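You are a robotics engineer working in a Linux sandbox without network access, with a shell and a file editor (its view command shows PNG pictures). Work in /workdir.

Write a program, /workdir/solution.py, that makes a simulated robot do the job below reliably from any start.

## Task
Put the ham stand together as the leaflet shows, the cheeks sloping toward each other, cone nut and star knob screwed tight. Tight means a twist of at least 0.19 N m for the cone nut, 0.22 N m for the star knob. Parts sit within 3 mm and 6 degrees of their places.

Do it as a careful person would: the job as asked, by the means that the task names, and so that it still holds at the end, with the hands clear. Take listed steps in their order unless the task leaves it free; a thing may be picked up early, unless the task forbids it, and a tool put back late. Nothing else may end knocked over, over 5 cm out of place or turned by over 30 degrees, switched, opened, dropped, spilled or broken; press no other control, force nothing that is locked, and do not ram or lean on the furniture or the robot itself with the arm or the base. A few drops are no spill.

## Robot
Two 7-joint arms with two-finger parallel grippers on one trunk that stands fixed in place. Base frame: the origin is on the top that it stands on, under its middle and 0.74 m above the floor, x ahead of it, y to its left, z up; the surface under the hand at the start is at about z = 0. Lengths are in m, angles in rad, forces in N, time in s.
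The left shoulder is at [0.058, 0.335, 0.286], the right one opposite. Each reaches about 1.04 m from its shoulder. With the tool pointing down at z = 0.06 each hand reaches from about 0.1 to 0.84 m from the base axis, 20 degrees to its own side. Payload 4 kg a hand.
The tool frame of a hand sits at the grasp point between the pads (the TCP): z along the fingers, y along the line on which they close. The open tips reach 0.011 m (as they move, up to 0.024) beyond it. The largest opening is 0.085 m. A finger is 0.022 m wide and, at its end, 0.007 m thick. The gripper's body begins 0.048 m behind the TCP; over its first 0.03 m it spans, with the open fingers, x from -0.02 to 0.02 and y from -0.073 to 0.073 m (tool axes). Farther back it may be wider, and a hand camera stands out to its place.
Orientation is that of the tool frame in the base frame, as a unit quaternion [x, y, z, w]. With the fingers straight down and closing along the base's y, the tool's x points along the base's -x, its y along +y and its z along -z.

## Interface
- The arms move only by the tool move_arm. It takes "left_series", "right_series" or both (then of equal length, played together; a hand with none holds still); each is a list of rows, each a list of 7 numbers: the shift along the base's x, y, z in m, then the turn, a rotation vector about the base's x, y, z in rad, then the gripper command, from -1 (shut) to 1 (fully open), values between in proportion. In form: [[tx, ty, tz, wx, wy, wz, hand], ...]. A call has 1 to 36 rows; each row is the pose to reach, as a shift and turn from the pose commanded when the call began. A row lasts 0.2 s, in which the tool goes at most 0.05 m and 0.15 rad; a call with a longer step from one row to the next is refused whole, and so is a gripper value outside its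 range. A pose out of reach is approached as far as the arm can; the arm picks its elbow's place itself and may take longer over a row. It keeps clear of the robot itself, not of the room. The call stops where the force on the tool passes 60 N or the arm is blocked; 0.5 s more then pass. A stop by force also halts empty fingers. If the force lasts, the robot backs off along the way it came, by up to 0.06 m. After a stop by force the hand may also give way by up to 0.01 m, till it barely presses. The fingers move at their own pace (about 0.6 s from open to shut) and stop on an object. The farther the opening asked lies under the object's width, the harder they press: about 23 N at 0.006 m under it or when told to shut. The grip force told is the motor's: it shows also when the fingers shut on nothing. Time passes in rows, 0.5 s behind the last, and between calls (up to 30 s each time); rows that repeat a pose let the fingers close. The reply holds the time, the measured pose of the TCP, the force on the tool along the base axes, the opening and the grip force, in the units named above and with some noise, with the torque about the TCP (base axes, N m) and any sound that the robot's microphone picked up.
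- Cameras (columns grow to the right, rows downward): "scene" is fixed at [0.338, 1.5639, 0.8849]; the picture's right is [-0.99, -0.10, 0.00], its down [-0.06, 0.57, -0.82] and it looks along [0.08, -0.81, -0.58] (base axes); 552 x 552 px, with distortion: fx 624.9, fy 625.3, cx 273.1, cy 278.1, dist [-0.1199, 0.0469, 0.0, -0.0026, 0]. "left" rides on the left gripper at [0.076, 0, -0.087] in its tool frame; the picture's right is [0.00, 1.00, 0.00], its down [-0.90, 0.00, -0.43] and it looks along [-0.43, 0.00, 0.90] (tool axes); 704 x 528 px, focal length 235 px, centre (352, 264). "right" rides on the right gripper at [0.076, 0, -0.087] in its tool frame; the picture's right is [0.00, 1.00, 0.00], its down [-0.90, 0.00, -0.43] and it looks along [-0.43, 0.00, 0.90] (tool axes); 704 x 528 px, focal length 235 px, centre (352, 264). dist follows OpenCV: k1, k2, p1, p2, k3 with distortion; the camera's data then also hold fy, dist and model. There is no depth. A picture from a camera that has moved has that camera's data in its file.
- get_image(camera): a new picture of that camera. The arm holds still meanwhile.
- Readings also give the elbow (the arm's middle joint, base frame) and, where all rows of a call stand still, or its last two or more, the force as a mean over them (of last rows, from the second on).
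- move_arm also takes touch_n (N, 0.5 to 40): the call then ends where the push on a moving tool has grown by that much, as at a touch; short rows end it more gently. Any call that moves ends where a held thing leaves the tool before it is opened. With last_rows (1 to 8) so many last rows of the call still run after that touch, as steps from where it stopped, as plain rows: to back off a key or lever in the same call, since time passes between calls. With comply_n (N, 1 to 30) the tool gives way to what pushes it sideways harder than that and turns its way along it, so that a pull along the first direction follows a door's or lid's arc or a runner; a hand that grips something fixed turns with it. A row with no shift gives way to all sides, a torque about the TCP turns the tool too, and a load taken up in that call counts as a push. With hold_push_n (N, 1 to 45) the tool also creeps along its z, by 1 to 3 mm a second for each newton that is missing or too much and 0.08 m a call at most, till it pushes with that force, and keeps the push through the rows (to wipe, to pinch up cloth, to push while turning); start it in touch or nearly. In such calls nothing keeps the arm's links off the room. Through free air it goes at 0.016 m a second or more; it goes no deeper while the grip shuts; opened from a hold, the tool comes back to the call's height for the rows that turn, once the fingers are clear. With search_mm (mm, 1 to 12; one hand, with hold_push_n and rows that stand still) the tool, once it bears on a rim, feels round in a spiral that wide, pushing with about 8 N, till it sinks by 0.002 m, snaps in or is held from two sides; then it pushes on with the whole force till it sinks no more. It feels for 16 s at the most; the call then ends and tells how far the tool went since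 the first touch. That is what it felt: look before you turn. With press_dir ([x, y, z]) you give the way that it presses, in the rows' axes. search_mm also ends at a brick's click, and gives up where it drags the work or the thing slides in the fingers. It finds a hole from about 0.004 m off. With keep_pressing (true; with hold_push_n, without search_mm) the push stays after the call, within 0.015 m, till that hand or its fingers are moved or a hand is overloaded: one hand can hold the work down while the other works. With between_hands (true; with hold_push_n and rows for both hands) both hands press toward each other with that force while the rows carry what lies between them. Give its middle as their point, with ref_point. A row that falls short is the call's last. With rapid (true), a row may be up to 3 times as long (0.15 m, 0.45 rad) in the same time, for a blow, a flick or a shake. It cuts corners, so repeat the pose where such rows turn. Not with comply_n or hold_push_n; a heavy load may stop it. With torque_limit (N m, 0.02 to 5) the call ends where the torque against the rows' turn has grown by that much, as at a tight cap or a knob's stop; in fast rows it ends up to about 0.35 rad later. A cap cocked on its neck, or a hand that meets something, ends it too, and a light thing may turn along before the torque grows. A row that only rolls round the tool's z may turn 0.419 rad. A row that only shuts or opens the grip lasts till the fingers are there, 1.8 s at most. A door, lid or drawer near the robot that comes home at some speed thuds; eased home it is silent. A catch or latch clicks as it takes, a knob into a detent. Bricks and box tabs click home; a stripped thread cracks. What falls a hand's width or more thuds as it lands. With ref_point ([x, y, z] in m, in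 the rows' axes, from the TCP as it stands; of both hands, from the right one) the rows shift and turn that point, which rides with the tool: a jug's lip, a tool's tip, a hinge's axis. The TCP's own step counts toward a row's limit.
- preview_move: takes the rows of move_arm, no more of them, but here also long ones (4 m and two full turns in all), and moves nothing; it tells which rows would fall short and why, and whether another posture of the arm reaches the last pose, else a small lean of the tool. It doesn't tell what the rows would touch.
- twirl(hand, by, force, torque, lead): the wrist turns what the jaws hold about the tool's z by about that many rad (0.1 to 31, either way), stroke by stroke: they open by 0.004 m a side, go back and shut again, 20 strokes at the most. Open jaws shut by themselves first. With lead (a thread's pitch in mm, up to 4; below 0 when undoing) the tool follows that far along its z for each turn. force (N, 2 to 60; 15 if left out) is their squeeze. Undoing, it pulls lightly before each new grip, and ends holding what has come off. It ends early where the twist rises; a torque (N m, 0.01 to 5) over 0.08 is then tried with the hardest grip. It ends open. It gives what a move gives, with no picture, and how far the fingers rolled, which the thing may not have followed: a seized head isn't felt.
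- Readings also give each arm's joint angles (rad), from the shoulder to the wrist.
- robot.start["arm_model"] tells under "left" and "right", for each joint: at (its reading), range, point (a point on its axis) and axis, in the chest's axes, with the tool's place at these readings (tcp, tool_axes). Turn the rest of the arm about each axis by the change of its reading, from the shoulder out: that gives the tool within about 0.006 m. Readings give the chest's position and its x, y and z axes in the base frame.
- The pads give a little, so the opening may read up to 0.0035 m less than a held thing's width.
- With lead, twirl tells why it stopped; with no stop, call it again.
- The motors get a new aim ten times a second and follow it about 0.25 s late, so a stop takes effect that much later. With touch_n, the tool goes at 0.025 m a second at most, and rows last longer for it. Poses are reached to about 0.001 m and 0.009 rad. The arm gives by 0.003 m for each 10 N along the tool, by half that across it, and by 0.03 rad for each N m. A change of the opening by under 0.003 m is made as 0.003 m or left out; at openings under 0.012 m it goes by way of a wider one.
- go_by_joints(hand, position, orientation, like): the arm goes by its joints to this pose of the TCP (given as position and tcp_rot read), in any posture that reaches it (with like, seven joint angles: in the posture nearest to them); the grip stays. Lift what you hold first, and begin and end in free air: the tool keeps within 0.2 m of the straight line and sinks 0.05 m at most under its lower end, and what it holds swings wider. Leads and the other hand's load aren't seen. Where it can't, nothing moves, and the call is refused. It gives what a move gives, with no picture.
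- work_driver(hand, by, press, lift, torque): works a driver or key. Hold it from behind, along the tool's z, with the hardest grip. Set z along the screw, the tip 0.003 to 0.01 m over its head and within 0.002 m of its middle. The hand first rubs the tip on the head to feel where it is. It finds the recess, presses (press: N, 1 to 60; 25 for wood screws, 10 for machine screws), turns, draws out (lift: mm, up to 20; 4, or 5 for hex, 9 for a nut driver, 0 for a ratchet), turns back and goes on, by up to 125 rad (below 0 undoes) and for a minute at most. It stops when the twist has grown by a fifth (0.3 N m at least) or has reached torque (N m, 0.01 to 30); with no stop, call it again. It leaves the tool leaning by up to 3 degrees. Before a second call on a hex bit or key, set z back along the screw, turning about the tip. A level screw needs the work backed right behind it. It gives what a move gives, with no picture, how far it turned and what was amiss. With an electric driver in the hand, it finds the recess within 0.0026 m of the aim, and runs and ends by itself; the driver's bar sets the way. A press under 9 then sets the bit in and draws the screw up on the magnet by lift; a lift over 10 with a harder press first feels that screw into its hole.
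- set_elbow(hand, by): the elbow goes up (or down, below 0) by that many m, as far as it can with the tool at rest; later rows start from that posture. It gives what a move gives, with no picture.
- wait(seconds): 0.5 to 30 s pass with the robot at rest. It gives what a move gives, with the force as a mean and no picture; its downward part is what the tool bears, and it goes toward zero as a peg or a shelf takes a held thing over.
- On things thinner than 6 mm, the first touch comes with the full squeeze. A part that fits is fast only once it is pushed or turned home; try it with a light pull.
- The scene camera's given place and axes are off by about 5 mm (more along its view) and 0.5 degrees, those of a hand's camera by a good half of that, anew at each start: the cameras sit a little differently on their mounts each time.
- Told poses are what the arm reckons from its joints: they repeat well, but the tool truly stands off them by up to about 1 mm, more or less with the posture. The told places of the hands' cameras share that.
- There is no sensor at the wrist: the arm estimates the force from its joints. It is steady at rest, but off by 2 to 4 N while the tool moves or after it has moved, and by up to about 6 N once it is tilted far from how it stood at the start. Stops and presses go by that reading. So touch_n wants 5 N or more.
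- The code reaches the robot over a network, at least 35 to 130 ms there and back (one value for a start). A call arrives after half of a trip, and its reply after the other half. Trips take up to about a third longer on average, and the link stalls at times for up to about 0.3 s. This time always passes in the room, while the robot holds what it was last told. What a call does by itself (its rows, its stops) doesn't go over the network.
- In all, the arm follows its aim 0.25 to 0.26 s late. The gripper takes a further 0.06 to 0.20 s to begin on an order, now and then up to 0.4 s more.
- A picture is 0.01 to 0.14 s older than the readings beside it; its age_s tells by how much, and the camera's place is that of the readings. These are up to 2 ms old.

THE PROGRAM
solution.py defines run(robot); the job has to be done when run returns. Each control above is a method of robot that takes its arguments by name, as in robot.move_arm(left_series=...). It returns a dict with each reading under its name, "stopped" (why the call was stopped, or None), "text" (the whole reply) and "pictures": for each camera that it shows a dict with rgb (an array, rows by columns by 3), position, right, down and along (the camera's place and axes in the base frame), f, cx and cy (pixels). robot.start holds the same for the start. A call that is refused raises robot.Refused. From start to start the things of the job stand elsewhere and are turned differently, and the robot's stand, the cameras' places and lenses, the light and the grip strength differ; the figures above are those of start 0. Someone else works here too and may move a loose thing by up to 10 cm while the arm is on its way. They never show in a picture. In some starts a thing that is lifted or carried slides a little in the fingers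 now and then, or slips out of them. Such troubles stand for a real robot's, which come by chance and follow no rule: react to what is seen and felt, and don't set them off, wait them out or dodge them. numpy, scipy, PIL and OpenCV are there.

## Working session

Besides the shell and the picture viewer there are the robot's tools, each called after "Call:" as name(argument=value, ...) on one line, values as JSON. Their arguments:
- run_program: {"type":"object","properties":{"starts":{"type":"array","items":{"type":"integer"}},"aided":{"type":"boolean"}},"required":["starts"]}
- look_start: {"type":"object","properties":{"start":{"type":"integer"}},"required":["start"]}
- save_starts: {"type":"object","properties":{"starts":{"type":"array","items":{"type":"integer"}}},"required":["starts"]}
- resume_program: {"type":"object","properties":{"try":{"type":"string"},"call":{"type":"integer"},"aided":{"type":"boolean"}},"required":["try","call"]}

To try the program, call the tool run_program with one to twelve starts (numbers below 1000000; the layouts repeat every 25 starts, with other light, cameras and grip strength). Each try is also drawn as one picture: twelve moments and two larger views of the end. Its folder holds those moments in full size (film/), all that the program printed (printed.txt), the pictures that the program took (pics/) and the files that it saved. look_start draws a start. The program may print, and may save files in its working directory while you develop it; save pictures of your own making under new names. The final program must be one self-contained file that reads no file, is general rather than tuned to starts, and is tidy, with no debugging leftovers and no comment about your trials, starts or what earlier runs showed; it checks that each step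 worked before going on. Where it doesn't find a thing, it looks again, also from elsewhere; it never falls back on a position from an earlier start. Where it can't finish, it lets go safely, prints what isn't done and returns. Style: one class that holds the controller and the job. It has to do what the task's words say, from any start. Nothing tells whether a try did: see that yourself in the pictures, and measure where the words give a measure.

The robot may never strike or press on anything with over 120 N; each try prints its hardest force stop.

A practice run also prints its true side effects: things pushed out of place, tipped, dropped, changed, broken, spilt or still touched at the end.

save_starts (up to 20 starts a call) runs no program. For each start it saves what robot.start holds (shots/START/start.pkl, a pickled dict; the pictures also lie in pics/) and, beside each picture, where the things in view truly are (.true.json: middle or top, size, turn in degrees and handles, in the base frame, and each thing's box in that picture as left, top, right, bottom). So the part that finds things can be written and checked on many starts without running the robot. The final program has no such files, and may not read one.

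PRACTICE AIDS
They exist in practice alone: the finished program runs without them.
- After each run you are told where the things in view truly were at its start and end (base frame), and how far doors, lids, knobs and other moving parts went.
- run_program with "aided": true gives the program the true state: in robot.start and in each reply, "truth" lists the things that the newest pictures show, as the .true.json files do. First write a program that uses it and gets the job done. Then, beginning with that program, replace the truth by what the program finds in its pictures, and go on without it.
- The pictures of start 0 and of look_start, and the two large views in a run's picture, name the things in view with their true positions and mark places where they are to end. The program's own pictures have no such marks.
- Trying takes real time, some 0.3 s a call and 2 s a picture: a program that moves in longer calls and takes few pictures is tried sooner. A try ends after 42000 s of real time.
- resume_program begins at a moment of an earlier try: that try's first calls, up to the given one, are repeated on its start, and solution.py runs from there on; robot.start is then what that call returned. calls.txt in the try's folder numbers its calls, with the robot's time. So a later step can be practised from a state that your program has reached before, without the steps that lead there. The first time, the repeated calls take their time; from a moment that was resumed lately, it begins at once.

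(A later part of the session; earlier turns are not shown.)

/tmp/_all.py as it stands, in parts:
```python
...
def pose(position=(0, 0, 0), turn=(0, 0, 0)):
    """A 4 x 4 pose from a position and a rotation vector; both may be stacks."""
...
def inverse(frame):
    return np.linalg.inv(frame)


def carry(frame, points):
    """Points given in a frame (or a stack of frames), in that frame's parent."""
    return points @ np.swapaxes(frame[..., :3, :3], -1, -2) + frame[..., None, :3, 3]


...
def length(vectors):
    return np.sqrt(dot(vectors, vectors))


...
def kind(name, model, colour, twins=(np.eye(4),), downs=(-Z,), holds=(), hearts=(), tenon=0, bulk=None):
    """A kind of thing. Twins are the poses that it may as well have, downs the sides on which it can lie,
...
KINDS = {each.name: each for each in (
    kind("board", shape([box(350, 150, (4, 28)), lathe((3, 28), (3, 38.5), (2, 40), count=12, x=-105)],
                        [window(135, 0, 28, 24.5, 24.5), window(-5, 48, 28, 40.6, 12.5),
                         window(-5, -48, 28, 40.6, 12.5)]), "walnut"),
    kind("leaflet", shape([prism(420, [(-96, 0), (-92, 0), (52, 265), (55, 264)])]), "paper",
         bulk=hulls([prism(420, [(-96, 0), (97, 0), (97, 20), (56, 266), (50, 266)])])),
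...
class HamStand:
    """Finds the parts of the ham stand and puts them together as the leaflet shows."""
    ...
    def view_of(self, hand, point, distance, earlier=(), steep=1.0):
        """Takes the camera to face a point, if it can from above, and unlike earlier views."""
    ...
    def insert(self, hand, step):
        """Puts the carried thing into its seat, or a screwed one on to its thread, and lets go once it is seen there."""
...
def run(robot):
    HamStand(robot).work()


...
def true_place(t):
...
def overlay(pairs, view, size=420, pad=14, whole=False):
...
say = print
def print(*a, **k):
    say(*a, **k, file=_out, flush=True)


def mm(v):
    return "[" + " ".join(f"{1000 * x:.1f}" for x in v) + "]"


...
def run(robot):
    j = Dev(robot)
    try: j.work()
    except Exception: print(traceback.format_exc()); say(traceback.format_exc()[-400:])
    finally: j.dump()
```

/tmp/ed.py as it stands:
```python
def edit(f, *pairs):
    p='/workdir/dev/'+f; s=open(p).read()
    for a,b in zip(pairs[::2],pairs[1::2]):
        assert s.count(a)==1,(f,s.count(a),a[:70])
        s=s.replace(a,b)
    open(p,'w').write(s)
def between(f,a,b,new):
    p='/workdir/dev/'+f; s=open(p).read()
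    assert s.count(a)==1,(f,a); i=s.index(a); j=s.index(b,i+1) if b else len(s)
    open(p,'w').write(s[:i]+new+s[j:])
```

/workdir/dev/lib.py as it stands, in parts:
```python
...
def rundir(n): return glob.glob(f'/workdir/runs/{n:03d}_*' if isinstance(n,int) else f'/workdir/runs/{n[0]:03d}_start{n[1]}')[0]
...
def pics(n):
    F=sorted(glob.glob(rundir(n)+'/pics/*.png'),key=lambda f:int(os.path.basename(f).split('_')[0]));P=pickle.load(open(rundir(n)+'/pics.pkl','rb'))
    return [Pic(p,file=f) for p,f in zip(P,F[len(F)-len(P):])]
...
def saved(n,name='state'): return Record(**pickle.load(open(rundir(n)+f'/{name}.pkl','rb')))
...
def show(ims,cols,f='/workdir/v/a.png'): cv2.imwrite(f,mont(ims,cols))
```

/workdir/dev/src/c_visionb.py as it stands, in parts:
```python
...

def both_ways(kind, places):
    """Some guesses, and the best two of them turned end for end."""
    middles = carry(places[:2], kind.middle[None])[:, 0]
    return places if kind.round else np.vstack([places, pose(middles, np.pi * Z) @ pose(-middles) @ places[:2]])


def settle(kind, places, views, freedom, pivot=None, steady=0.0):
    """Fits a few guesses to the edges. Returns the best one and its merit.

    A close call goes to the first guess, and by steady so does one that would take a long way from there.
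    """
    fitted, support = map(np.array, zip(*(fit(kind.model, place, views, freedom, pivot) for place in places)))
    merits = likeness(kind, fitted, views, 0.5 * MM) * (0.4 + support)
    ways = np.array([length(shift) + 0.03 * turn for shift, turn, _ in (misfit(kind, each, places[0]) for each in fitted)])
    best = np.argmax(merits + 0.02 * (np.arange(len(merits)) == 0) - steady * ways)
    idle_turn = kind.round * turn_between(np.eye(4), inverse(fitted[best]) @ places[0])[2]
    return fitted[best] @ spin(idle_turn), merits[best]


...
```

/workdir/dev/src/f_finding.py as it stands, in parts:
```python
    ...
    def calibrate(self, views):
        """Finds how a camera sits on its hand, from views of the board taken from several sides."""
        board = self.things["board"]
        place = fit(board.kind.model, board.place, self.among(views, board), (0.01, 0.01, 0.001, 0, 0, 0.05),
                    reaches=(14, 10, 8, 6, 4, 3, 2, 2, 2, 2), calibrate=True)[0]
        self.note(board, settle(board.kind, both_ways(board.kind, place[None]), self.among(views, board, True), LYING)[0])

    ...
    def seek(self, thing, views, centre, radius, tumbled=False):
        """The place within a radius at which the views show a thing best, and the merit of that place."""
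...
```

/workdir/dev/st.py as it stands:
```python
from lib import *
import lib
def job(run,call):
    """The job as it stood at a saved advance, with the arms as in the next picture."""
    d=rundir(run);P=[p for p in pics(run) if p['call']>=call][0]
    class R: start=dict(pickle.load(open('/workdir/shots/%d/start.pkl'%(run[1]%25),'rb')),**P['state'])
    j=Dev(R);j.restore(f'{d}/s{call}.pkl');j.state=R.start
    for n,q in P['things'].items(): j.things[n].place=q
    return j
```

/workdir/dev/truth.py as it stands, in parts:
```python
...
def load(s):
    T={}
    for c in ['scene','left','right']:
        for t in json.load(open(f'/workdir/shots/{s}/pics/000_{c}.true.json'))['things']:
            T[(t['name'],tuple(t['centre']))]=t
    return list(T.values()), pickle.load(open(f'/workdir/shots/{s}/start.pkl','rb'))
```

View /workdir/v/a.png

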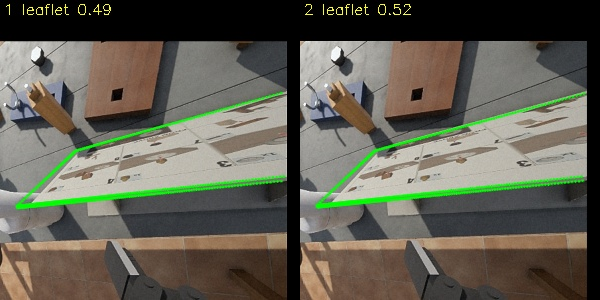

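```bash
cd /workdir/dev && cat truth.py && python3 - <<'E'
from truth import load
import numpy as np
for s in range(25):
    T,st=load(s)
    for t in T:
        if t['name']=='leaflet': print(s,t['size'],t['centre'],t['yaw'],end=' | ')
    sh=np.array([.058,-.335 if s not in(0,24) else .335])
    print(max((round(float(np.linalg.norm(np.array(t['centre'][:2])-sh)),2),t['name']) for t in T))
E
cat > /tmp/a.py <<'E'
import sys;sys.path.insert(0,'/workdir/dev')
from st import *
ims=[]
for run in((24,146),(24,111)):
    P=pics(run)[:6];S=saved(run,'s52' if run[1]==146 else 's32');K=KINDS['leaflet'];pl=S.things['leaflet'][1]
    t=[t for p in pics(run) for t in p['truth'] if t['name']=='leaflet'][0]
    for p in P: ims.append(overlay([(K.model,pl),(K.model,true_place(t))],view_of(p,S.mounts),330,whole=True))
show(ims,4)
E
rm -f ../v/a.png; python3 /tmp/a.py
```

```text
import json,pickle,numpy as np
def load(s):
    T={}
    for c in ['scene','left','right']:
        for t in json.load(open(f'/workdir/shots/{s}/pics/000_{c}.true.json'))['things']:
            T[(t['name'],tuple(t['centre']))]=t
    return list(T.values()), pickle.load(open(f'/workdir/shots/{s}/start.pkl','rb'))
0 [0.42, 0.193, 0.265] [0.579, 0.158, 0.133] -130.0 | (0.79, 'side cheek')
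1 [0.42, 0.193, 0.265] [0.275, -0.58, 0.133] 129.0 | (0.71, 'steel dish')
2 [0.42, 0.193, 0.265] [0.301, -0.53, 0.133] 133.0 | (0.8, 'side cheek')
3 [0.42, 0.193, 0.265] [0.33, -0.496, 0.133] 134.0 | (0.8, 'side cheek')
4 [0.42, 0.193, 0.265] [0.31, -0.539, 0.133] 139.0 | (0.79, 'steel dish')
5 [0.42, 0.193, 0.265] [0.344, -0.508, 0.133] 135.0 | (0.84, 'steel dish')
6 [0.42, 0.193, 0.265] [0.316, -0.538, 0.133] 139.0 | (0.78, 'side cheek')
7 [0.42, 0.193, 0.265] [0.408, -0.535, 0.133] 137.0 | (0.92, 'cone nut')
8 [0.42, 0.193, 0.265] [0.348, -0.552, 0.133] 138.0 | (0.83, 'side cheek')
9 [0.42, 0.193, 0.265] [0.266, -0.565, 0.133] 139.0 | (0.82, 'side cheek')
10 [0.42, 0.193, 0.265] [0.276, -0.534, 0.133] 135.0 | (0.86, 'cone nut')
11 [0.42, 0.193, 0.265] [0.348, -0.522, 0.133] 135.0 | (0.84, 'side cheek')
12 [0.42, 0.193, 0.265] [0.257, -0.567, 0.133] 135.0 | (0.79, 'side cheek')
13 [0.42, 0.193, 0.265] [0.274, -0.557, 0.133] 134.0 | (0.79, 'side cheek')
14 [0.42, 0.193, 0.265] [0.257, -0.549, 0.133] 137.0 | (0.85, 'side cheek')
15 [0.42, 0.193, 0.265] [0.288, -0.51, 0.133] 132.0 | (0.82, 'side cheek')
16 [0.42, 0.193, 0.265] [0.362, -0.509, 0.133] 144.0 | (0.78, 'side cheek')
17 [0.42, 0.193, 0.265] [0.286, -0.576, 0.133] 128.0 | (0.81, 'steel dish')
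18 [0.42, 0.193, 0.265] [0.38, -0.515, 0.133] 133.0 | (0.76, 'steel dish')
19 [0.42, 0.193, 0.265] [0.261, -0.561, 0.133] 136.0 | (0.82, 'steel dish')
20 [0.42, 0.193, 0.265] [0.263, -0.543, 0.133] 131.0 | (0.86, 'cone nut')
21 [0.42, 0.193, 0.265] [0.328, -0.537, 0.133] 131.0 | (0.81, 'side cheek')
22 [0.42, 0.193, 0.265] [0.236, -0.541, 0.133] 136.0 | (0.9, 'cone nut')
23 [0.42, 0.193, 0.265] [0.35, -0.608, 0.133] 139.0 | (0.84, 'side cheek')
24 [0.42, 0.193, 0.265] [0.484, 0.123, 0.133] -133.0 | (0.58, 'steel dish')
```

View /workdir/v/a.png

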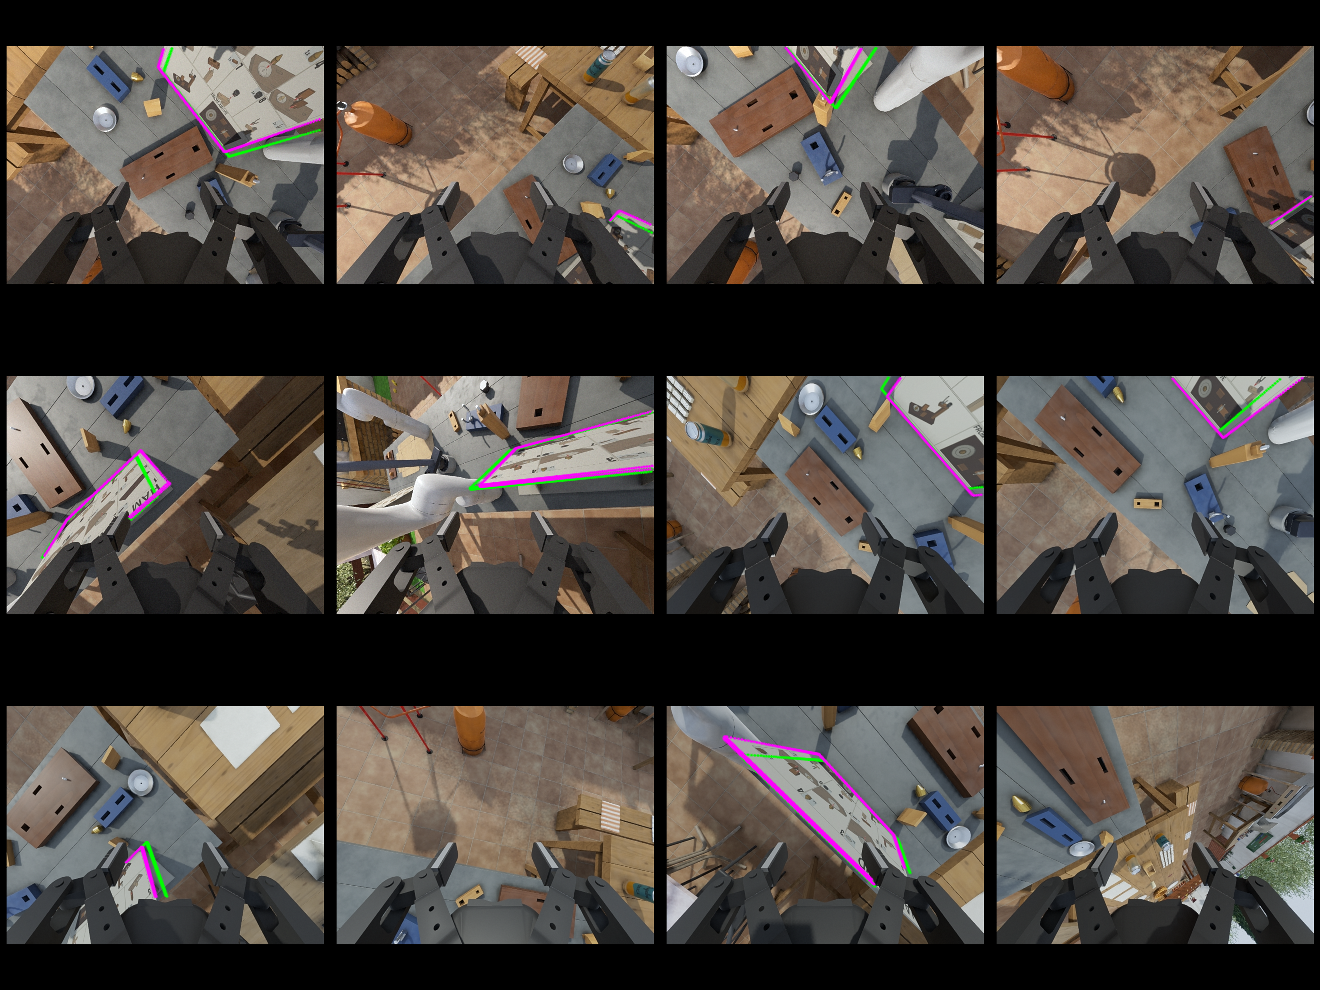

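```bash
cd /workdir/dev && python3 - <<'E'
from ed import *
between('src/c_visionb.py','def both_ways(','def settle(','''def variants(kind, places):
    """Some guesses, the best two of them turned end for end, and the best one slid along its length."""
    middles = carry(places[:2], kind.middle[None])[:, 0]
    slid = places[0] @ pose(kind.radius * np.outer((-0.12, -0.06, 0.06, 0.12), X))
    return places if kind.round else np.vstack([places, pose(middles, np.pi * Z) @ pose(-middles) @ places[:2], slid])


''')
s=open('src/f_finding.py').read().replace('both_ways','variants');open('src/f_finding.py','w').write(s)
E
cat > /tmp/a.py <<'E'
import sys;sys.path.insert(0,'/workdir/dev')
from st import *
for s in(146,111,107,125):
    run=(24,s);c=min(int(os.path.basename(f)[1:-4]) for f in glob.glob(rundir(run)+'/s*.pkl'))
    j=job(run,c);th=j.things['leaflet'];j.things={'board':j.things['board']};V=[view_of(p,j.mounts) for p in pics(run)[:6]]
    t=[t for p in pics(run) for t in p['truth'] if t['name']=='leaflet'][0]
    for k in range(3):
        t0=time.time();pl,m=HamStand.seek(j,th,V,j.things['board'].place[:3,3],.6)
        say(s,f'{m:.2f}',mm((inverse(true_place(t))@pl)[:3,3]),f'{time.time()-t0:.1f}s')
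E
python3 /tmp/a.py
```

```text
146 0.82 [1.2 0.6 4.3] 3.3s
146 0.82 [1.2 0.6 4.3] 1.9s
146 0.69 [1.2 0.6 5.3] 1.9s
111 0.85 [0.2 -1.2 2.5] 2.9s
111 0.51 [43.4 -1.4 2.8] 1.5s
111 0.84 [0.2 -1.2 2.5] 1.6s
107 0.74 [0.2 -0.5 -3.3] 3.0s
107 0.73 [0.2 -0.5 -3.3] 1.9s
107 0.74 [0.2 -0.5 -3.3] 1.9s
125 0.64 [-0.2 0.4 6.9] 3.1s
125 0.65 [-0.3 0.5 6.9] 1.9s
125 0.65 [-0.3 0.4 7.0] 2.0s
```

```bash
cd /workdir && for s in 107 115 125; do echo "#### $s"; grep -v -E "^    (track|regain|inhand)|review|locate" runs/024_start$s/log.txt | awk '/===== steel/{p=1} p' | cut -c1-170 | head -120 > /tmp/l$s.txt; done; awk '/===== cone/{p=1} /===== first/{p=0} p' runs/024_start107/log.txt | cut -c1-200 | head -70
```

```text
#### 107
#### 115
#### 125
===== cone nut call 114 t 220.8
   locate cone nut 114
    regain cone nut merit 0.95 moved [4.5 -2.5 0.0] 0.5deg err [-0.6 -0.4 -0.8] tilt 90/90 dyaw 0 #34 0.8s
    track cone nut 0.88/1 moved [0.0 0.0 0.0] [ 0.2  0.1 -0. ] err [-0.6 -0.4 -0.8] tilt 90/90 dyaw 0 #35
   inspect cone nut False False [344.8 -307.0 -36.6] 90.0deg
   plan cone nut left cost inf direct False grip [-2.4 -11.8 12.0] z[ 0.26  0.97 -0.  ] w0.036 lean 0 3.1s
   plan cone nut right cost 16.67 direct False grip [2.6 -10.8 -3.2] z[-0.16  0.6   0.78] w0.032 lean 57 3.7s
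   locate first cheek 122
    regain first cheek merit 1.10 moved [2.0 -2.5 -0.0] 4.6deg err [-0.5 0.5 -0.3] tilt 0/0 dyaw 0 #36 0.7s
    track first cheek 0.93/1 moved [-0.1 -0.1 0.0] [-0.1  0.   0.1] err [-0.5 0.5 -0.3] tilt 0/0 dyaw 0 #37
   plan first cheek right cost 0.51 direct True grip [0.0 -1.2 49.9] z[ 0.   -0.5  -0.87] w0.052000000000000005 lean 30 0.0s
    track first cheek 0.94/1 moved [0.2 -0.2 0.0] [-0.  0. -0.] err [-0.4 0.3 -0.2] tilt 0/0 dyaw 0 #38
    inhand first cheek merit 1.00 moved [0.1 -0.2 -0.1] 0.4deg err [-0.9 0.5 -0.4] tilt 0/0 dyaw -0 #39 0.3s
   set_down 143
    inhand first cheek merit 0.94 moved [0.2 -0.3 0.0] 0.1deg err [-60.6 -144.8 24.4] tilt 0/0 dyaw -14 <<<BAD #40 0.3s
   locate first cheek 150
    regain first cheek merit 0.92 moved [0.0 -0.1 0.4] 0.2deg err [-60.3 -144.8 0.1] tilt 0/0 dyaw -14 <<<BAD #41 0.8s
    track first cheek 0.85/1 moved [-0.1 0.2 -0.4] [ 0.2  0.2 -0. ] err [-60.3 -144.7 -0.2] tilt 0/0 dyaw -14 <<<BAD #42
   locate cone nut 161
    regain cone nut merit 0.94 moved [-0.2 0.2 0.1] 0.1deg err [-0.8 -0.2 -0.7] tilt 90/90 dyaw 0 #43 0.7s
    track cone nut 0.87/1 moved [0.1 -0.0 -0.2] [ 0.  0. -0.] err [-0.8 -0.2 -0.9] tilt 90/90 dyaw 0 #44
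   inspect cone nut False False [344.6 -306.9 -36.7] 90.0deg
   plan cone nut right cost 16.68 direct False grip [2.6 -10.8 -3.2] z[-0.16  0.6   0.78] w0.032 lean 57 3.4s
    track cone nut 0.89/1 moved [-0.3 0.2 -0.0] [0.  0.  0.4] err [-0.9 0.0 -0.9] tilt 90/90 dyaw 0 #45
    inhand cone nut merit 0.27 moved [-0.4 0.0 1.5] 0.3deg err [-1.9 -3.3 -1.6] tilt 90/90 dyaw 0 #46 0.4s
   set_down 183
  [184] move_arm {} [945.8 -446.2 399.7] F [1.5, -2.3, 1.7] T [0.24, 0.1, 0.22] w 0.0 21.0 heard: thud | stopped in row 12 (right hand): the held thing left the tool; the commanded pose is now the mea
cone nut: the cone nut slipped out of the fingers; trying again
!! TROUBLE 184 RuntimeError: the cone nut slipped out of the fingers
   review 186
   locate cone nut 190
    regain cone nut merit 0.00 moved [-0.0 -0.4 -0.0] 0.1deg err [171.3 -112.5 1.0] tilt 90/118 dyaw 0 <<<BAD #47 0.6s
    seek cone nut v2 r0.12 merit 0.25 err [297.9 -94.8 0.4] tilt 90/118 dyaw 0 <<<BAD #48 0.5s
    regain cone nut merit 0.00 moved [-0.0 -0.4 -0.2] 0.1deg err [171.3 -112.4 0.9] tilt 90/118 dyaw 0 <<<BAD #49 0.3s
    seek cone nut v2 r0.12 tumbled merit 0.22 err [289.3 -86.6 10.3] tilt 36/118 dyaw 0 <<<BAD #50 0.5s
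    regain cone nut merit 0.00 moved [0.1 -0.6 -0.0] 0.2deg err [171.4 -112.6 1.1] tilt 90/118 dyaw 0 <<<BAD #51 0.6s
    seek cone nut v3 r0.19 merit 0.54 err [5.3 -2.9 8.0] tilt 0/118 dyaw 0 <<<BAD #52 0.7s
    regain cone nut merit 0.00 moved [0.0 -0.6 0.0] 0.1deg err [171.4 -112.6 1.1] tilt 90/118 dyaw 0 <<<BAD #53 0.4s
    seek cone nut v3 r0.19 tumbled merit 0.60 err [4.3 -7.0 33.8] tilt 11/118 dyaw 0 <<<BAD #54 0.8s
    regain cone nut merit 0.00 moved [-0.2 -0.7 -0.2] 0.2deg err [171.2 -112.7 0.9] tilt 90/118 dyaw 0 <<<BAD #55 1.0s
    seek cone nut v5 r0.26 merit 0.47 err [4.6 -2.7 8.9] tilt 0/118 dyaw 0 <<<BAD #56 1.1s
    regain cone nut merit 0.00 moved [-0.1 -0.5 -1.0] 0.1deg err [171.3 -112.5 0.1] tilt 90/118 dyaw 0 <<<BAD #57 0.7s
    seek cone nut v5 r0.26 tumbled merit 0.90 err [-0.2 0.2 -0.6] tilt 118/118 dyaw 0 #58 1.1s
    track cone nut 0.84/1 moved [-0.0 0.0 -0.1] [0.  0.1 0. ] err [-0.3 0.2 -0.7] tilt 118/118 dyaw 0 #59
   inspect cone nut False False [170.1 -194.4 -38.5] 118.3deg
   locate cone nut 213
    regain cone nut merit 0.92 moved [-0.0 0.2 0.1] 0.1deg err [-0.3 0.4 -0.6] tilt 118/118 dyaw 0 #60 0.6s
    track cone nut 0.85/1 moved [0.0 -0.0 -0.0] [0.1 0.1 0. ] err [-0.3 0.4 -0.6] tilt 118/118 dyaw 0 #61
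   inspect cone nut False False [170.1 -194.2 -38.4] 118.1deg
   plan cone nut right cost 7.06 direct False grip [18.2 0.0 7.1] z[-0.97  0.    0.26] w0.0265 lean 14 3.1s
    track cone nut 0.88/1 moved [-0.0 0.6 0.2] [-0.  -0.  -0.2] err [-0.3 1.1 -0.5] tilt 118/118 dyaw 0 #62
    inhand cone nut merit 0.95 moved [1.1 0.0 0.0] 1.0deg err [-0.6 0.7 -0.3] tilt 117/116 dyaw 0 #63 0.3s
   set_down 236
    inhand cone nut merit 0.90 moved [-0.4 -0.3 0.3] 0.5deg err [-1.0 0.5 -0.5] tilt 90/89 dyaw 0 #64 0.4s
   locate cone nut 245
    regain cone nut merit 0.93 moved [0.2 -0.3 -0.1] 0.1deg err [-0.5 0.2 -0.6] tilt 90/90 dyaw 0 #65 0.6s
    track cone nut 0.86/1 moved [-0.0 0.0 -0.3] [0.1 0.3 0. ] err [-0.6 0.2 -0.8] tilt 90/90 dyaw 0 #66
   inspect cone nut False False [-152.1 113.5 -36.6] 90.0deg
   plan cone nut right cost 2.23 direct True grip [12.6 0.0 25.6] z[-0.71  0.   -0.71] w0.0265 lean 45 0.1s
    track cone nut 0.82/1 moved [-0.5 1.0 0.0] [-0.  -0.   1.2] err [-1.2 0.8 -0.8] tilt 90/90 dyaw 0 #67
    inhand cone nut merit 0.75 moved [0.3 0.1 -0.2] 1.3deg err [-1.6 0.9 -0.5] tilt 89/90 dyaw 0 #68 0.3s
    inhand cone nut merit 0.79 moved [-4.7 -0.1 5.0] 1.2deg err [0.1 0.1 -5.3] tilt 1/1 dyaw 0 #69 0.3s
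    track board 0.92/1 moved [-0.2 0.3 -0.1] [-0.  -0.1 -0. ] err [-1.2 0.2 0.8] tilt 0/0 dyaw 0 #70
    inhand cone nut merit 0.83 moved [-0.9 -0.1 1.6] 0.1deg err [0.7 -0.4 -7.1] tilt 0/3 dyaw 0 #71 0.3s
    lower True [-3.0 -5.9 5.2] F[ 2.3 -0.9  0. ]
    lower True [-0.1 0.1 2.3] F[1.2 0.1 0.3]
    inhand cone nut merit 0.77 moved [-0.8 -0.1 1.3] 1.3deg err [0.6 0.1 -6.5] tilt 2/0 dyaw 0 #72 0.3s
   locate cone nut 284
    regain cone nut merit 0.87 moved [-1.0 0.4 4.0] 0.2deg err [-0.4 0.6 -2.4] tilt 2/0 dyaw 0 #73 0.6s
    track cone nut 0.80/1 moved [-0.1 0.1 0.8] [-0.   0.1  0.6] err [-0.5 0.6 -1.6] tilt 1/0 dyaw 0 #74
```

```bash
cd /workdir && sed -n '180,186p' runs/024_start107/calls.txt | cut -c1-300; grep -h "left the tool" runs/02[04]*/log.txt runs/01[89]*/log.txt | cut -c1-60; awk '/===== hoof/{p=1} p' runs/024_start107/log.txt | cut -c1-170 | head -70
```

```text
180 345.4 s move_arm
181 346.8 s move_arm
182 349.1 s move_arm
183 349.2 s get_image
184 356.1 s move_arm
185 357.2 s move_arm
186 360.1 s move_arm
  [361] move_arm {} [446.7 -435.7 139.7] F [-0.9, -0.6, -0.2
  [455] move_arm {} [602.8 -430.3 139.2] F [-0.2, 0.5, -1.0]
  [951] move_arm {} [571.3 -450.5 139.9] F [-1.5, -1.0, 0.8]
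  [1125] move_arm {} [776.3 -710.2 120.5] F [1.0, 1.3, -3.2]
  [184] move_arm {} [945.8 -446.2 399.7] F [1.5, -2.3, 1.7] 
  [447] move_arm {} [329.4 -93.1 240.1] F [0.2, 0.5, -1.2] T
  [130] move_arm {} [630.8 -426.5 63.4] F [-0.8, -1.5, -1.8]
  [281] move_arm {} [871.1 -512.4 93.1] F [0.9, 0.3, -1.0] T
  [450] move_arm {} [309.8 514.5 69.6] F [0.1, 0.5, -1.9] T 
  [65] move_arm {} t 114.3 [0.6256, -0.5349, 0.1406] F [0.7,
  [86] move_arm {} t 157.9 [0.3887, 0.0199, 0.0718] F [-2.7,
  [234] move_arm {} t 436.1 [0.3224, -0.0164, 0.2156] F [-1.
===== hoof rest call 618 t 1474.5
   locate hoof rest 618
    regain hoof rest merit 0.65 moved [-0.2 -0.5 7.2] 0.2deg err [-0.3 0.4 -1.0] tilt 0/0 dyaw 0 #147 0.7s
    seek hoof rest v2 r0.12 merit 0.64 err [-0.2 0.3 -0.3] tilt 0/0 dyaw 0 #148 0.6s
    regain hoof rest merit 0.65 moved [-0.1 -0.6 7.5] 0.3deg err [-0.3 0.3 -0.7] tilt 0/0 dyaw 0 #149 0.3s
    seek hoof rest v2 r0.12 tumbled merit 0.64 err [-0.2 0.3 -0.7] tilt 0/0 dyaw 0 #150 0.7s
    track hoof rest 0.71/1 moved [0.1 -0.1 0.3] [-0.1 -0.  -0. ] err [-0.3 0.3 -0.6] tilt 0/0 dyaw 0 #151
   inspect hoof rest False False [-288.2 167.3 -169.7] 89.8deg
   plan hoof rest right cost 2.00 direct True grip [0.0 0.0 44.8] z[ 0.  0. -1.] w0.018000000000000002 lean 0 0.0s
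    track hoof rest 0.72/1 moved [-0.1 0.4 0.1] [ 0.4  0.1 -0.2] err [-0.3 0.5 -0.6] tilt 0/0 dyaw 0 #152
    inhand hoof rest merit 0.38 moved [2.9 -0.5 -3.8] 7.0deg err [2.1 2.4 4.0] tilt 6/1 dyaw -1 #153 0.4s
    inhand hoof rest merit 0.41 moved [0.4 -0.9 -0.7] 0.6deg err [3.6 -1.3 5.1] tilt 1/7 dyaw -2 #154 0.4s
    track arm 0.82/1 moved [-0.0 0.4 -1.5] [ 0.  -0.1  0.1] err [-0.8 0.5 -1.7] tilt 1/0 dyaw -0 #155
    inhand hoof rest merit 0.41 moved [0.6 0.4 -0.8] 0.3deg err [4.0 -1.8 5.0] tilt 1/7 dyaw -1 #156 0.4s
    lower True [0.1 0.8 19.5] F[ 0.8  0.7 -0.3]
    lower True [1.4 -0.3 22.2] F[0.4 1.  0.5]
    lower True [0.1 0.9 22.6] F[ 1.1 -0.2 -0.5]
    lower True [1.9 0.7 22.0] F[-0.1  0.5  0.6]
    lower True [2.0 0.8 22.0] F[ 1.2 -1.3  0. ]
    lower True [-0.2 0.4 23.3] F[-0.7  1.1 -0.8]
    lower True [0.1 1.9 19.0] F[ 2.   0.1 -0.9]
    lower True [0.6 -0.0 22.8] F[ 0.7  0.3 -2.6]
    lower True [-1.2 1.2 22.2] F[-0.1 -1.1 -1. ]
    lower True [0.2 -0.7 23.1] F[-1.1 -1.5  1.1]
    lower True [0.1 2.6 23.1] F[ 1.4  0.4 -0.4]
    lower True [-0.4 2.4 23.1] F[-0.6  0.8 -1.4]
    lower True [1.4 -0.2 22.1] F[ 1.4 -1.   1.2]
    lower True [0.9 1.2 19.3] F[ 1.2 -0.8 -0.1]
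    lower True [-1.0 2.4 23.0] F[-1.1 -0.3 -2.1]
    lower True [0.6 1.4 18.9] F[1.  0.9 0.4]
    lower True [-1.8 1.0 23.4] F[ 0.9 -1.6 -0.2]
    lower True [1.3 -1.5 23.3] F[-0.7 -0.4 -1. ]
    lower True [-1.5 -0.2 22.9] F[-0.5  0.2  0.2]
    lower True [0.9 1.8 19.0] F[ 0.3 -1.4  0.1]
    lower True [0.9 -1.4 23.2] F[ 0.8 -0.6 -1.7]
    lower True [3.0 -1.4 22.4] F[ 1.5 -0.9  1.3]
    lower True [-0.9 0.4 23.3] F[ 0.2 -0.7 -0.6]
    lower True [0.7 -0.7 23.0] F[ 0.4 -1.8  0.1]
hoof rest: the hoof rest doesn't go in; trying again
!! TROUBLE 715 RuntimeError: the hoof rest doesn't go in
    inhand hoof rest merit 0.46 moved [-4.0 0.4 3.5] 6.0deg err [0.4 1.3 0.5] tilt 6/7 dyaw -3 #157 0.4s
   set_down 717
    inhand hoof rest merit 0.45 moved [-0.2 -0.0 0.7] 0.8deg err [0.2 1.5 -0.2] tilt 1/1 dyaw -2 #158 0.4s
   review 723
   locate hoof rest 727
    regain hoof rest merit 0.59 moved [0.6 -1.0 -0.6] 2.2deg err [-0.5 0.6 -0.6] tilt 1/0 dyaw 0 #159 0.7s
    seek hoof rest v2 r0.12 merit 0.62 err [-0.8 0.8 -0.5] tilt 0/0 dyaw 0 #160 0.6s
    regain hoof rest merit 0.56 moved [0.3 -0.8 -0.5] 2.4deg err [-0.8 0.8 -0.5] tilt 0/0 dyaw 0 #161 0.3s
    seek hoof rest v2 r0.12 tumbled merit 0.63 err [-0.9 0.9 -0.4] tilt 0/0 dyaw 0 #162 0.6s
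    track hoof rest 0.68/1 moved [0.0 -0.1 0.5] [-0.2 -0.  -0. ] err [-0.8 0.8 -0.0] tilt 0/0 dyaw 0 #163
   inspect hoof rest False False [-63.6 175.3 -177.6] 14.5deg
   plan hoof rest right cost 0.55 direct True grip [0.0 0.0 44.8] z[ 0.  0. -1.] w0.018000000000000002 lean 0 0.0s
    track hoof rest 0.67/1 moved [0.4 -0.4 0.0] [-0. -0.  0.] err [-0.5 0.4 -0.0] tilt 0/0 dyaw 0 #164
    inhand hoof rest merit 0.49 moved [-0.9 0.1 0.1] 1.1deg err [-0.5 0.6 -0.7] tilt 1/0 dyaw 1 #165 0.4s
    inhand hoof rest merit 0.52 moved [-0.8 0.5 1.1] 0.5deg err [-1.2 0.9 -2.2] tilt 1/1 dyaw 0 #166 0.4s
    track arm 0.85/1 moved [-0.1 -0.2 -0.4] [ 0.  -0.1 -0.5] err [-0.9 0.3 -2.1] tilt 1/0 dyaw 0 #167
    inhand hoof rest merit 0.50 moved [0.0 -0.1 -0.5] 0.2deg err [-1.5 0.8 -1.2] tilt 0/0 dyaw 0 #168 0.4s
    lower True [0.5 1.0 0.9] F[ 0.4  0.4 -0.8]
    inhand hoof rest merit 0.50 moved [0.2 0.0 -0.1] 0.2deg err [-1.3 0.9 -1.8] tilt 0/0 dyaw 0 #169 0.4s
   locate hoof rest 761
    regain hoof rest merit 0.64 moved [4.0 2.7 -0.4] 1.2deg err [-0.3 0.5 -0.2] tilt 1/2 dyaw -0 #170 0.7s
    seek hoof rest v2 r0.12 merit 0.67 err [-0.2 0.5 -0.2] tilt 1/2 dyaw -0 #171 0.6s
    regain hoof rest merit 0.64 moved [4.1 2.5 -0.5] 1.4deg err [-0.2 0.4 -0.2] tilt 1/2 dyaw -0 #172 0.3s
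    seek hoof rest v2 r0.12 tumbled merit 0.67 err [-0.2 0.4 -0.3] tilt 1/2 dyaw -0 #173 0.6s
    track hoof rest 0.75/1 moved [-0.1 -0.3 -0.1] [-0.3  0.2  0. ] err [-0.2 0.4 -0.2] tilt 1/2 dyaw -0 #174
    track arm 0.66/13 moved [4.1 3.5 0.5] [-0.2 -0.  -0.8] err [0.2 0.8 -0.6] tilt 1/2 dyaw 0 #175
   inspect hoof rest True True [0.4 0.1 0.1] 1.4deg
   review 769
The ham stand is put together.
```

```bash
cd /workdir && awk '/===== cone/{p=1} /===== first/{p=0} p' runs/024_start115/log.txt | cut -c1-220 | head -40; for s in 107 111 115 122 124 125 129 146; do echo -n "$s: "; awk '/=====/{if(n)printf "%s:%d ",name,n; name=$2$3; n=0} /lower (True|False)/{n++} END{printf "%s:%d\n",name,n}' runs/024_start$s/log.txt; done; grep -h -E "twirl" runs/024_start1{24,25,11}/log.txt | sed -E 's/\{.*torque.: ([0-9.]+)\}/\1/' | cut -c1-230
```

```text
===== cone nut call 129 t 256.0
   locate cone nut 129
    regain cone nut merit 0.64 moved [0.8 -0.4 -0.4] 0.5deg err [-0.3 1.1 -1.2] tilt 90/90 dyaw 0 #34 0.5s
    seek cone nut v2 r0.12 merit 0.64 err [-0.3 1.2 -1.2] tilt 90/90 dyaw 0 #35 0.4s
    regain cone nut merit 0.63 moved [0.8 -0.4 -0.4] 0.7deg err [-0.4 1.1 -1.2] tilt 89/90 dyaw 0 #36 0.3s
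    seek cone nut v2 r0.12 tumbled merit 0.63 err [-0.2 1.1 -1.3] tilt 88/90 dyaw 0 #37 0.4s
    track cone nut 0.76/1 moved [-0.1 0.1 0.4] [-0.   0.   0.3] err [-0.5 1.3 -0.8] tilt 90/90 dyaw 0 #38
   inspect cone nut False False [26.7 -251.0 -35.6] 90.0deg
   plan cone nut right cost 7.59 direct False grip [16.6 0.0 20.0] z[-1.  0.  0.] w0.04 lean 15 2.6s
    track cone nut 0.80/1 moved [0.2 0.0 -0.1] [ 0.  -0.  -0.3] err [-0.2 1.2 -0.9] tilt 90/90 dyaw 0 #39
cone nut: the way to the cone nut is blocked; trying again
!! TROUBLE 150 RuntimeError: the way to the cone nut is blocked
   review 152
   locate cone nut 156
    regain cone nut merit 0.58 moved [-0.4 0.1 -0.0] 0.8deg err [-0.6 1.3 -1.0] tilt 90/90 dyaw 0 #40 0.7s
    seek cone nut v2 r0.12 merit 0.60 err [-0.6 1.2 -1.0] tilt 90/90 dyaw 0 #41 0.5s
    regain cone nut merit 0.63 moved [-0.0 0.1 -0.1] 3.5deg err [-0.2 1.3 -1.0] tilt 87/90 dyaw 0 #42 0.3s
    seek cone nut v2 r0.12 tumbled merit 0.60 err [0.3 1.6 -1.3] tilt 84/90 dyaw 0 #43 0.5s
    track cone nut 0.71/1 moved [-0.5 0.0 1.2] [-1.6  2.8 -0.5] err [-0.6 1.2 -0.9] tilt 90/90 dyaw 0 #44
   inspect cone nut False False [26.6 -251.0 -35.7] 90.0deg
   plan cone nut right cost 7.59 direct False grip [16.6 0.0 20.0] z[-1.  0.  0.] w0.04 lean 15 3.6s
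    track cone nut 0.77/1 moved [0.1 -1.0 -0.0] [-0.   0.  -0.8] err [-0.3 -0.0 -0.9] tilt 90/90 dyaw 0 #45
    inhand cone nut merit 0.97 moved [0.1 0.2 0.1] 0.6deg err [-0.8 0.0 -0.4] tilt 90/90 dyaw 0 #46 0.4s
   set_down 180
    inhand cone nut merit 0.95 moved [-1.9 -0.9 5.3] 0.7deg err [-1.0 0.7 -1.4] tilt 90/91 dyaw 0 #47 0.4s
   locate cone nut 191
    regain cone nut merit 0.86 moved [4.5 3.0 0.2] 2.0deg err [-0.7 0.7 -1.7] tilt 88/90 dyaw 0 #48 0.7s
    track cone nut 0.71/1 moved [-0.1 -0.1 1.6] [-1.7 -0.8 -0.1] err [-0.8 0.6 -0.8] tilt 90/90 dyaw 0 #49
   inspect cone nut False False [-214.6 353.4 -35.6] 90.0deg
   plan cone nut right cost 2.24 direct True grip [12.6 0.0 25.6] z[-0.71  0.   -0.71] w0.0265 lean 45 0.1s
    track cone nut 0.81/1 moved [-0.9 2.1 0.0] [0.  0.  0.4] err [-1.8 2.7 -0.8] tilt 90/90 dyaw 0 #50
    inhand cone nut merit 0.76 moved [-1.0 0.1 3.0] 2.3deg err [-0.7 1.4 -1.3] tilt 88/90 dyaw 0 #51 0.4s
    inhand cone nut merit 0.72 moved [-5.2 0.4 4.6] 1.4deg err [0.1 -1.2 -5.7] tilt 1/2 dyaw 0 #52 0.4s
    track board 0.90/1 moved [-0.4 -0.4 -0.2] [-0.  -0.4  0.1] err [-1.3 0.8 0.2] tilt 0/0 dyaw -0 #53
    inhand cone nut merit 0.74 moved [-1.6 0.5 2.5] 0.6deg err [-0.5 -1.7 -8.7] tilt 0/3 dyaw 0 <<<BAD #54 0.3s
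    inhand cone nut merit 0.79 moved [-0.1 0.2 0.4] 0.1deg err [0.1 -1.1 -8.9] tilt 0/3 dyaw 0 <<<BAD #55 0.3s
    track board 0.90/1 moved [-0.1 -0.3 -0.3] [ 0.  -0.1  0. ] err [-1.5 0.5 -0.1] tilt 0/0 dyaw -0 #56
    inhand cone nut merit 0.77 moved [-0.8 -0.3 0.4] 0.3deg err [-0.4 -1.7 -9.4] tilt 0/3 dyaw 0 <<<BAD #57 0.3s
    lower True [-5.7 -3.1 2.3] F[1.3 2.9 0.5]
    lower True [-0.1 -0.3 2.1] F[1.4 3.9 0.7]
107: steeldish:1 conenut:2 firstcheek:1 secondcheek:1 postcall:1 armcall:1 starknob:2 hoofrest:25
111: steeldish:1 conenut:2 firstcheek:1 secondcheek:0
115: steeldish:1 conenut:4 firstcheek:1 secondcheek:1 postcall:1 armcall:1 starknob:2 hoofrest:2
122: steeldish:1 conenut:3 firstcheek:2 secondcheek:1 postcall:1 armcall:1 starknob:2 hoofrest:1
124: steeldish:1 conenut:3 firstcheek:1 secondcheek:1 postcall:1 armcall:4 starknob:2 hoofrest:1
125: steeldish:1 conenut:2 firstcheek:7 secondcheek:1 postcall:1 armcall:1 starknob:2 hoofrest:1
129: steeldish:1 conenut:2 firstcheek:1 secondcheek:1 postcall:1 armcall:1 starknob:2 hoofrest:1
146: steeldish:1 conenut:2 firstcheek:1 secondcheek:0
  [217] twirl 0.29 [387.5 519.5 67.9] F [-0.9, -1.9, -1.1] T [0.41, -0.06, 0.01] w 0.0416 0.1 fingers rolled: 12.008 | strokes: 5
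  [219] twirl 0.29 [387.9 519.7 66.3] F [-1.8, -1.6, 2.1] T [0.16, -0.15, -0.03] w 0.0413 0.1 fingers rolled: 12.008 | strokes: 5
  [221] twirl 0.29 [387.9 519.8 65.3] F [-0.8, -1.9, 0.4] T [0.24, -0.1, -0.04] w 0.0413 0.1 fingers rolled: 12.008 | strokes: 5
  [223] twirl 0.29 [388.3 520.6 66.3] F [-1.5, -2.3, 2.8] T [0.27, -0.19, -0.07] w 0.0409 0.1 fingers rolled: 6.737 | strokes: 11
  [225] twirl 0.29 [387.7 519.8 69.3] F [-2.1, -2.6, 0.5] T [0.22, -0.12, 0.0] w 0.0399 0.0 fingers rolled: 10.28 | strokes: 8 | stopped: the twist at the wrist rose to the torque asked for
  [570] twirl 0.5 [221.3 334.5 237.2] F [-1.1, 2.1, -1.4] T [0.09, 0.14, -0.06] w 0.0623 0.3 fingers rolled: 12.008 | strokes: 6
  [572] twirl 0.5 [223.8 336.6 245.4] F [-2.5, 0.8, -1.5] T [0.16, -0.3, 0.04] w 0.0616 0.1 fingers rolled: 12.008 | strokes: 5
  [574] twirl 0.5 [225.2 339.5 252.5] F [-4.7, 0.1, -0.3] T [0.2, -0.43, -0.11] w 0.0 17.1 fingers rolled: 0.367 | strokes: 1 | stopped: the grip shut on nothing
  [576] twirl 0.5 [225.3 341.6 252.3] F [-2.7, -0.1, -1.6] T [0.23, -0.35, -0.1] w 0.0 17.5 fingers rolled: 0.0 | strokes: 0 | stopped: the jaws are shut, and hold nothing
  [578] twirl 0.5 [226.3 340.5 252.4] F [-1.4, 1.2, -2.2] T [0.09, -0.21, 0.03] w 0.0 17.1 fingers rolled: 0.0 | strokes: 0 | stopped: the jaws are shut, and hold nothing
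  [580] twirl 0.5 [225.2 341.5 252.3] F [-3.7, 0.0, -3.3] T [0.27, -0.5, 0.04] w 0.0 17.4 fingers rolled: 0.0 | strokes: 0 | stopped: the jaws are shut, and hold nothing
  [582] twirl 0.26 [226.2 340.6 252.3] F [-3.7, 1.0, -1.1] T [0.04, -0.42, 0.09] w 0.0 17.4 fingers rolled: 0.0 | strokes: 0 | stopped: the jaws are shut, and hold nothing
  [584] twirl 0.26 [225.4 340.7 252.1] F [-3.1, 0.8, -1.2] T [0.23, -0.09, 0.1] w 0.0 17.5 fingers rolled: 0.0 | strokes: 0 | stopped: the jaws are shut, and hold nothing
  [615] twirl 0.5 [221.3 334.4 232.3] F [-3.9, 0.8, -2.3] T [-0.06, -0.37, 0.11] w 0.0612 0.0 fingers rolled: 12.008 | strokes: 6
  [617] twirl 0.5 [223.4 336.8 234.0] F [-4.2, 0.8, -1.6] T [0.01, -0.29, -0.02] w 0.0619 0.0 fingers rolled: 1.204 | strokes: 3 | stopped: the twist at the wrist rose to the torque asked for
  [619] twirl 0.5 [226.0 341.1 234.5] F [-3.4, 0.0, -2.3] T [0.13, -0.33, -0.05] w 0.0619 0.0 fingers rolled: 0.035 | strokes: 2 | stopped: the twist at the wrist rose to the torque asked for
  [207] twirl 0.29 [518.7 456.0 66.9] F [-0.6, 0.0, -0.8] T [0.11, -0.14, -0.16] w 0.0407 0.1 fingers rolled: 12.008 | strokes: 5
  [209] twirl 0.29 [518.4 456.1 64.8] F [-0.8, 0.2, -0.5] T [0.04, -0.23, -0.02] w 0.0407 0.2 fingers rolled: 12.008 | strokes: 5
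  [211] twirl 0.29 [518.3 456.5 62.1] F [-0.3, -0.7, -1.0] T [0.15, -0.09, -0.03] w 0.0407 0.0 fingers rolled: 12.008 | strokes: 5
  [213] twirl 0.29 [518.6 455.7 62.5] F [0.3, 1.9, -0.8] T [-0.25, 0.03, 0.08] w 0.0403 0.1 fingers rolled: 5.114 | strokes: 7 | stopped: the twist at the wrist rose to the torque asked for
  [215] twirl 0.29 [518.2 456.0 63.1] F [-0.3, 1.4, -1.5] T [-0.1, -0.12, -0.03] w 0.0407 0.1 fingers rolled: 8.57 | strokes: 7
  [600] twirl 0.5 [346.2 278.2 236.2] F [-0.5, -1.4, -2.8] T [0.19, 0.06, 0.2] w 0.0612 0.0 fingers rolled: 12.008 | strokes: 5
  [602] twirl 0.5 [343.5 276.7 240.2] F [-1.8, -0.1, -2.0] T [-0.03, -0.22, -0.03] w 0.0612 0.1 fingers rolled: 12.008 | strokes: 5
  [604] twirl 0.5 [346.6 277.9 250.2] F [-2.5, 1.0, -2.3] T [-0.18, -0.23, -0.12] w 0.0 15.6 fingers rolled: 10.123 | strokes: 4 | stopped: the grip shut on nothing
  [606] twirl 0.5 [349.9 282.0 250.3] F [-1.5, 0.8, -3.3] T [0.0, 0.08, 0.03] w 0.0 16.6 fingers rolled: 0.0 | strokes: 0 | stopped: the jaws are shut, and hold nothing
  [608] twirl 0.5 [349.9 282.0 250.3] F [-1.5, 0.9, -3.4] T [0.0, 0.08, 0.03] w 0.0 15.8 fingers rolled: 0.0 | strokes: 0 | stopped: the jaws are shut, and hold nothing
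  [610] twirl 0.5 [349.6 282.8 250.4] F [-1.0, 1.0, -3.4] T [0.03, 0.08, 0.05] w 0.0 15.8 fingers rolled: 0.0 | strokes: 0 | stopped: the jaws are shut, and hold nothing
  [612] twirl 0.26 [349.9 281.9 250.1] F [-1.4, 1.3, -2.4] T [-0.08, 0.18, 0.03] w 0.0 16.6 fingers rolled: 0.0 | strokes: 0 | stopped: the jaws are shut, and hold nothing
  [614] twirl 0.26 [349.8 281.9 250.1] F [-1.4, 1.3, -2.3] T [-0.08, 0.18, 0.03] w 0.0 16.4 fingers rolled: 0.0 | strokes: 0 | stopped: the jaws are shut, and hold nothing
  [643] twirl 0.5 [346.2 279.3 224.7] F [-1.3, 0.1, -1.9] T [0.12, -0.01, -0.01] w 0.0612 0.0 fingers rolled: 3.857 | strokes: 4 | stopped: the twist at the wrist rose to the torque asked for
  [645] twirl 0.5 [349.2 283.3 225.2] F [-3.4, 0.8, -1.5] T [-0.1, -0.34, -0.17] w 0.0616 0.1 fingers rolled: 0.035 | strokes: 2 | stopped: the twist at the wrist rose to the torque asked for
  [194] twirl 0.29 [815.9 -358.6 68.9] F [-0.3, 0.6, 1.5] T [-0.02, 0.07, 0.0] w 0.04 0.0 fingers rolled: 12.008 | strokes: 5
  [196] twirl 0.29 [815.5 -358.9 68.9] F [0.0, 0.4, 0.4] T [0.08, 0.02, 0.02] w 0.0412 0.0 fingers rolled: 12.008 | strokes: 5
  [198] twirl 0.29 [815.3 -359.1 69.9] F [-0.6, 0.4, 0.5] T [0.01, -0.13, 0.12] w 0.0409 0.1 fingers rolled: 12.008 | strokes: 5
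  [200] twirl 0.29 [815.1 -358.4 70.2] F [-0.4, 0.0, 1.5] T [0.25, 0.09, 0.0] w 0.0409 0.0 fingers rolled: 1.78 | strokes: 4 | stopped: the twist at the wrist rose to the torque asked for
  [202] twirl 0.29 [814.5 -358.2 70.5] F [0.5, 0.5, 1.5] T [0.09, 0.03, 0.31] w 0.0409 0.1 fingers rolled: 0.384 | strokes: 2 | stopped: the twist at the wrist rose to the torque asked for
```

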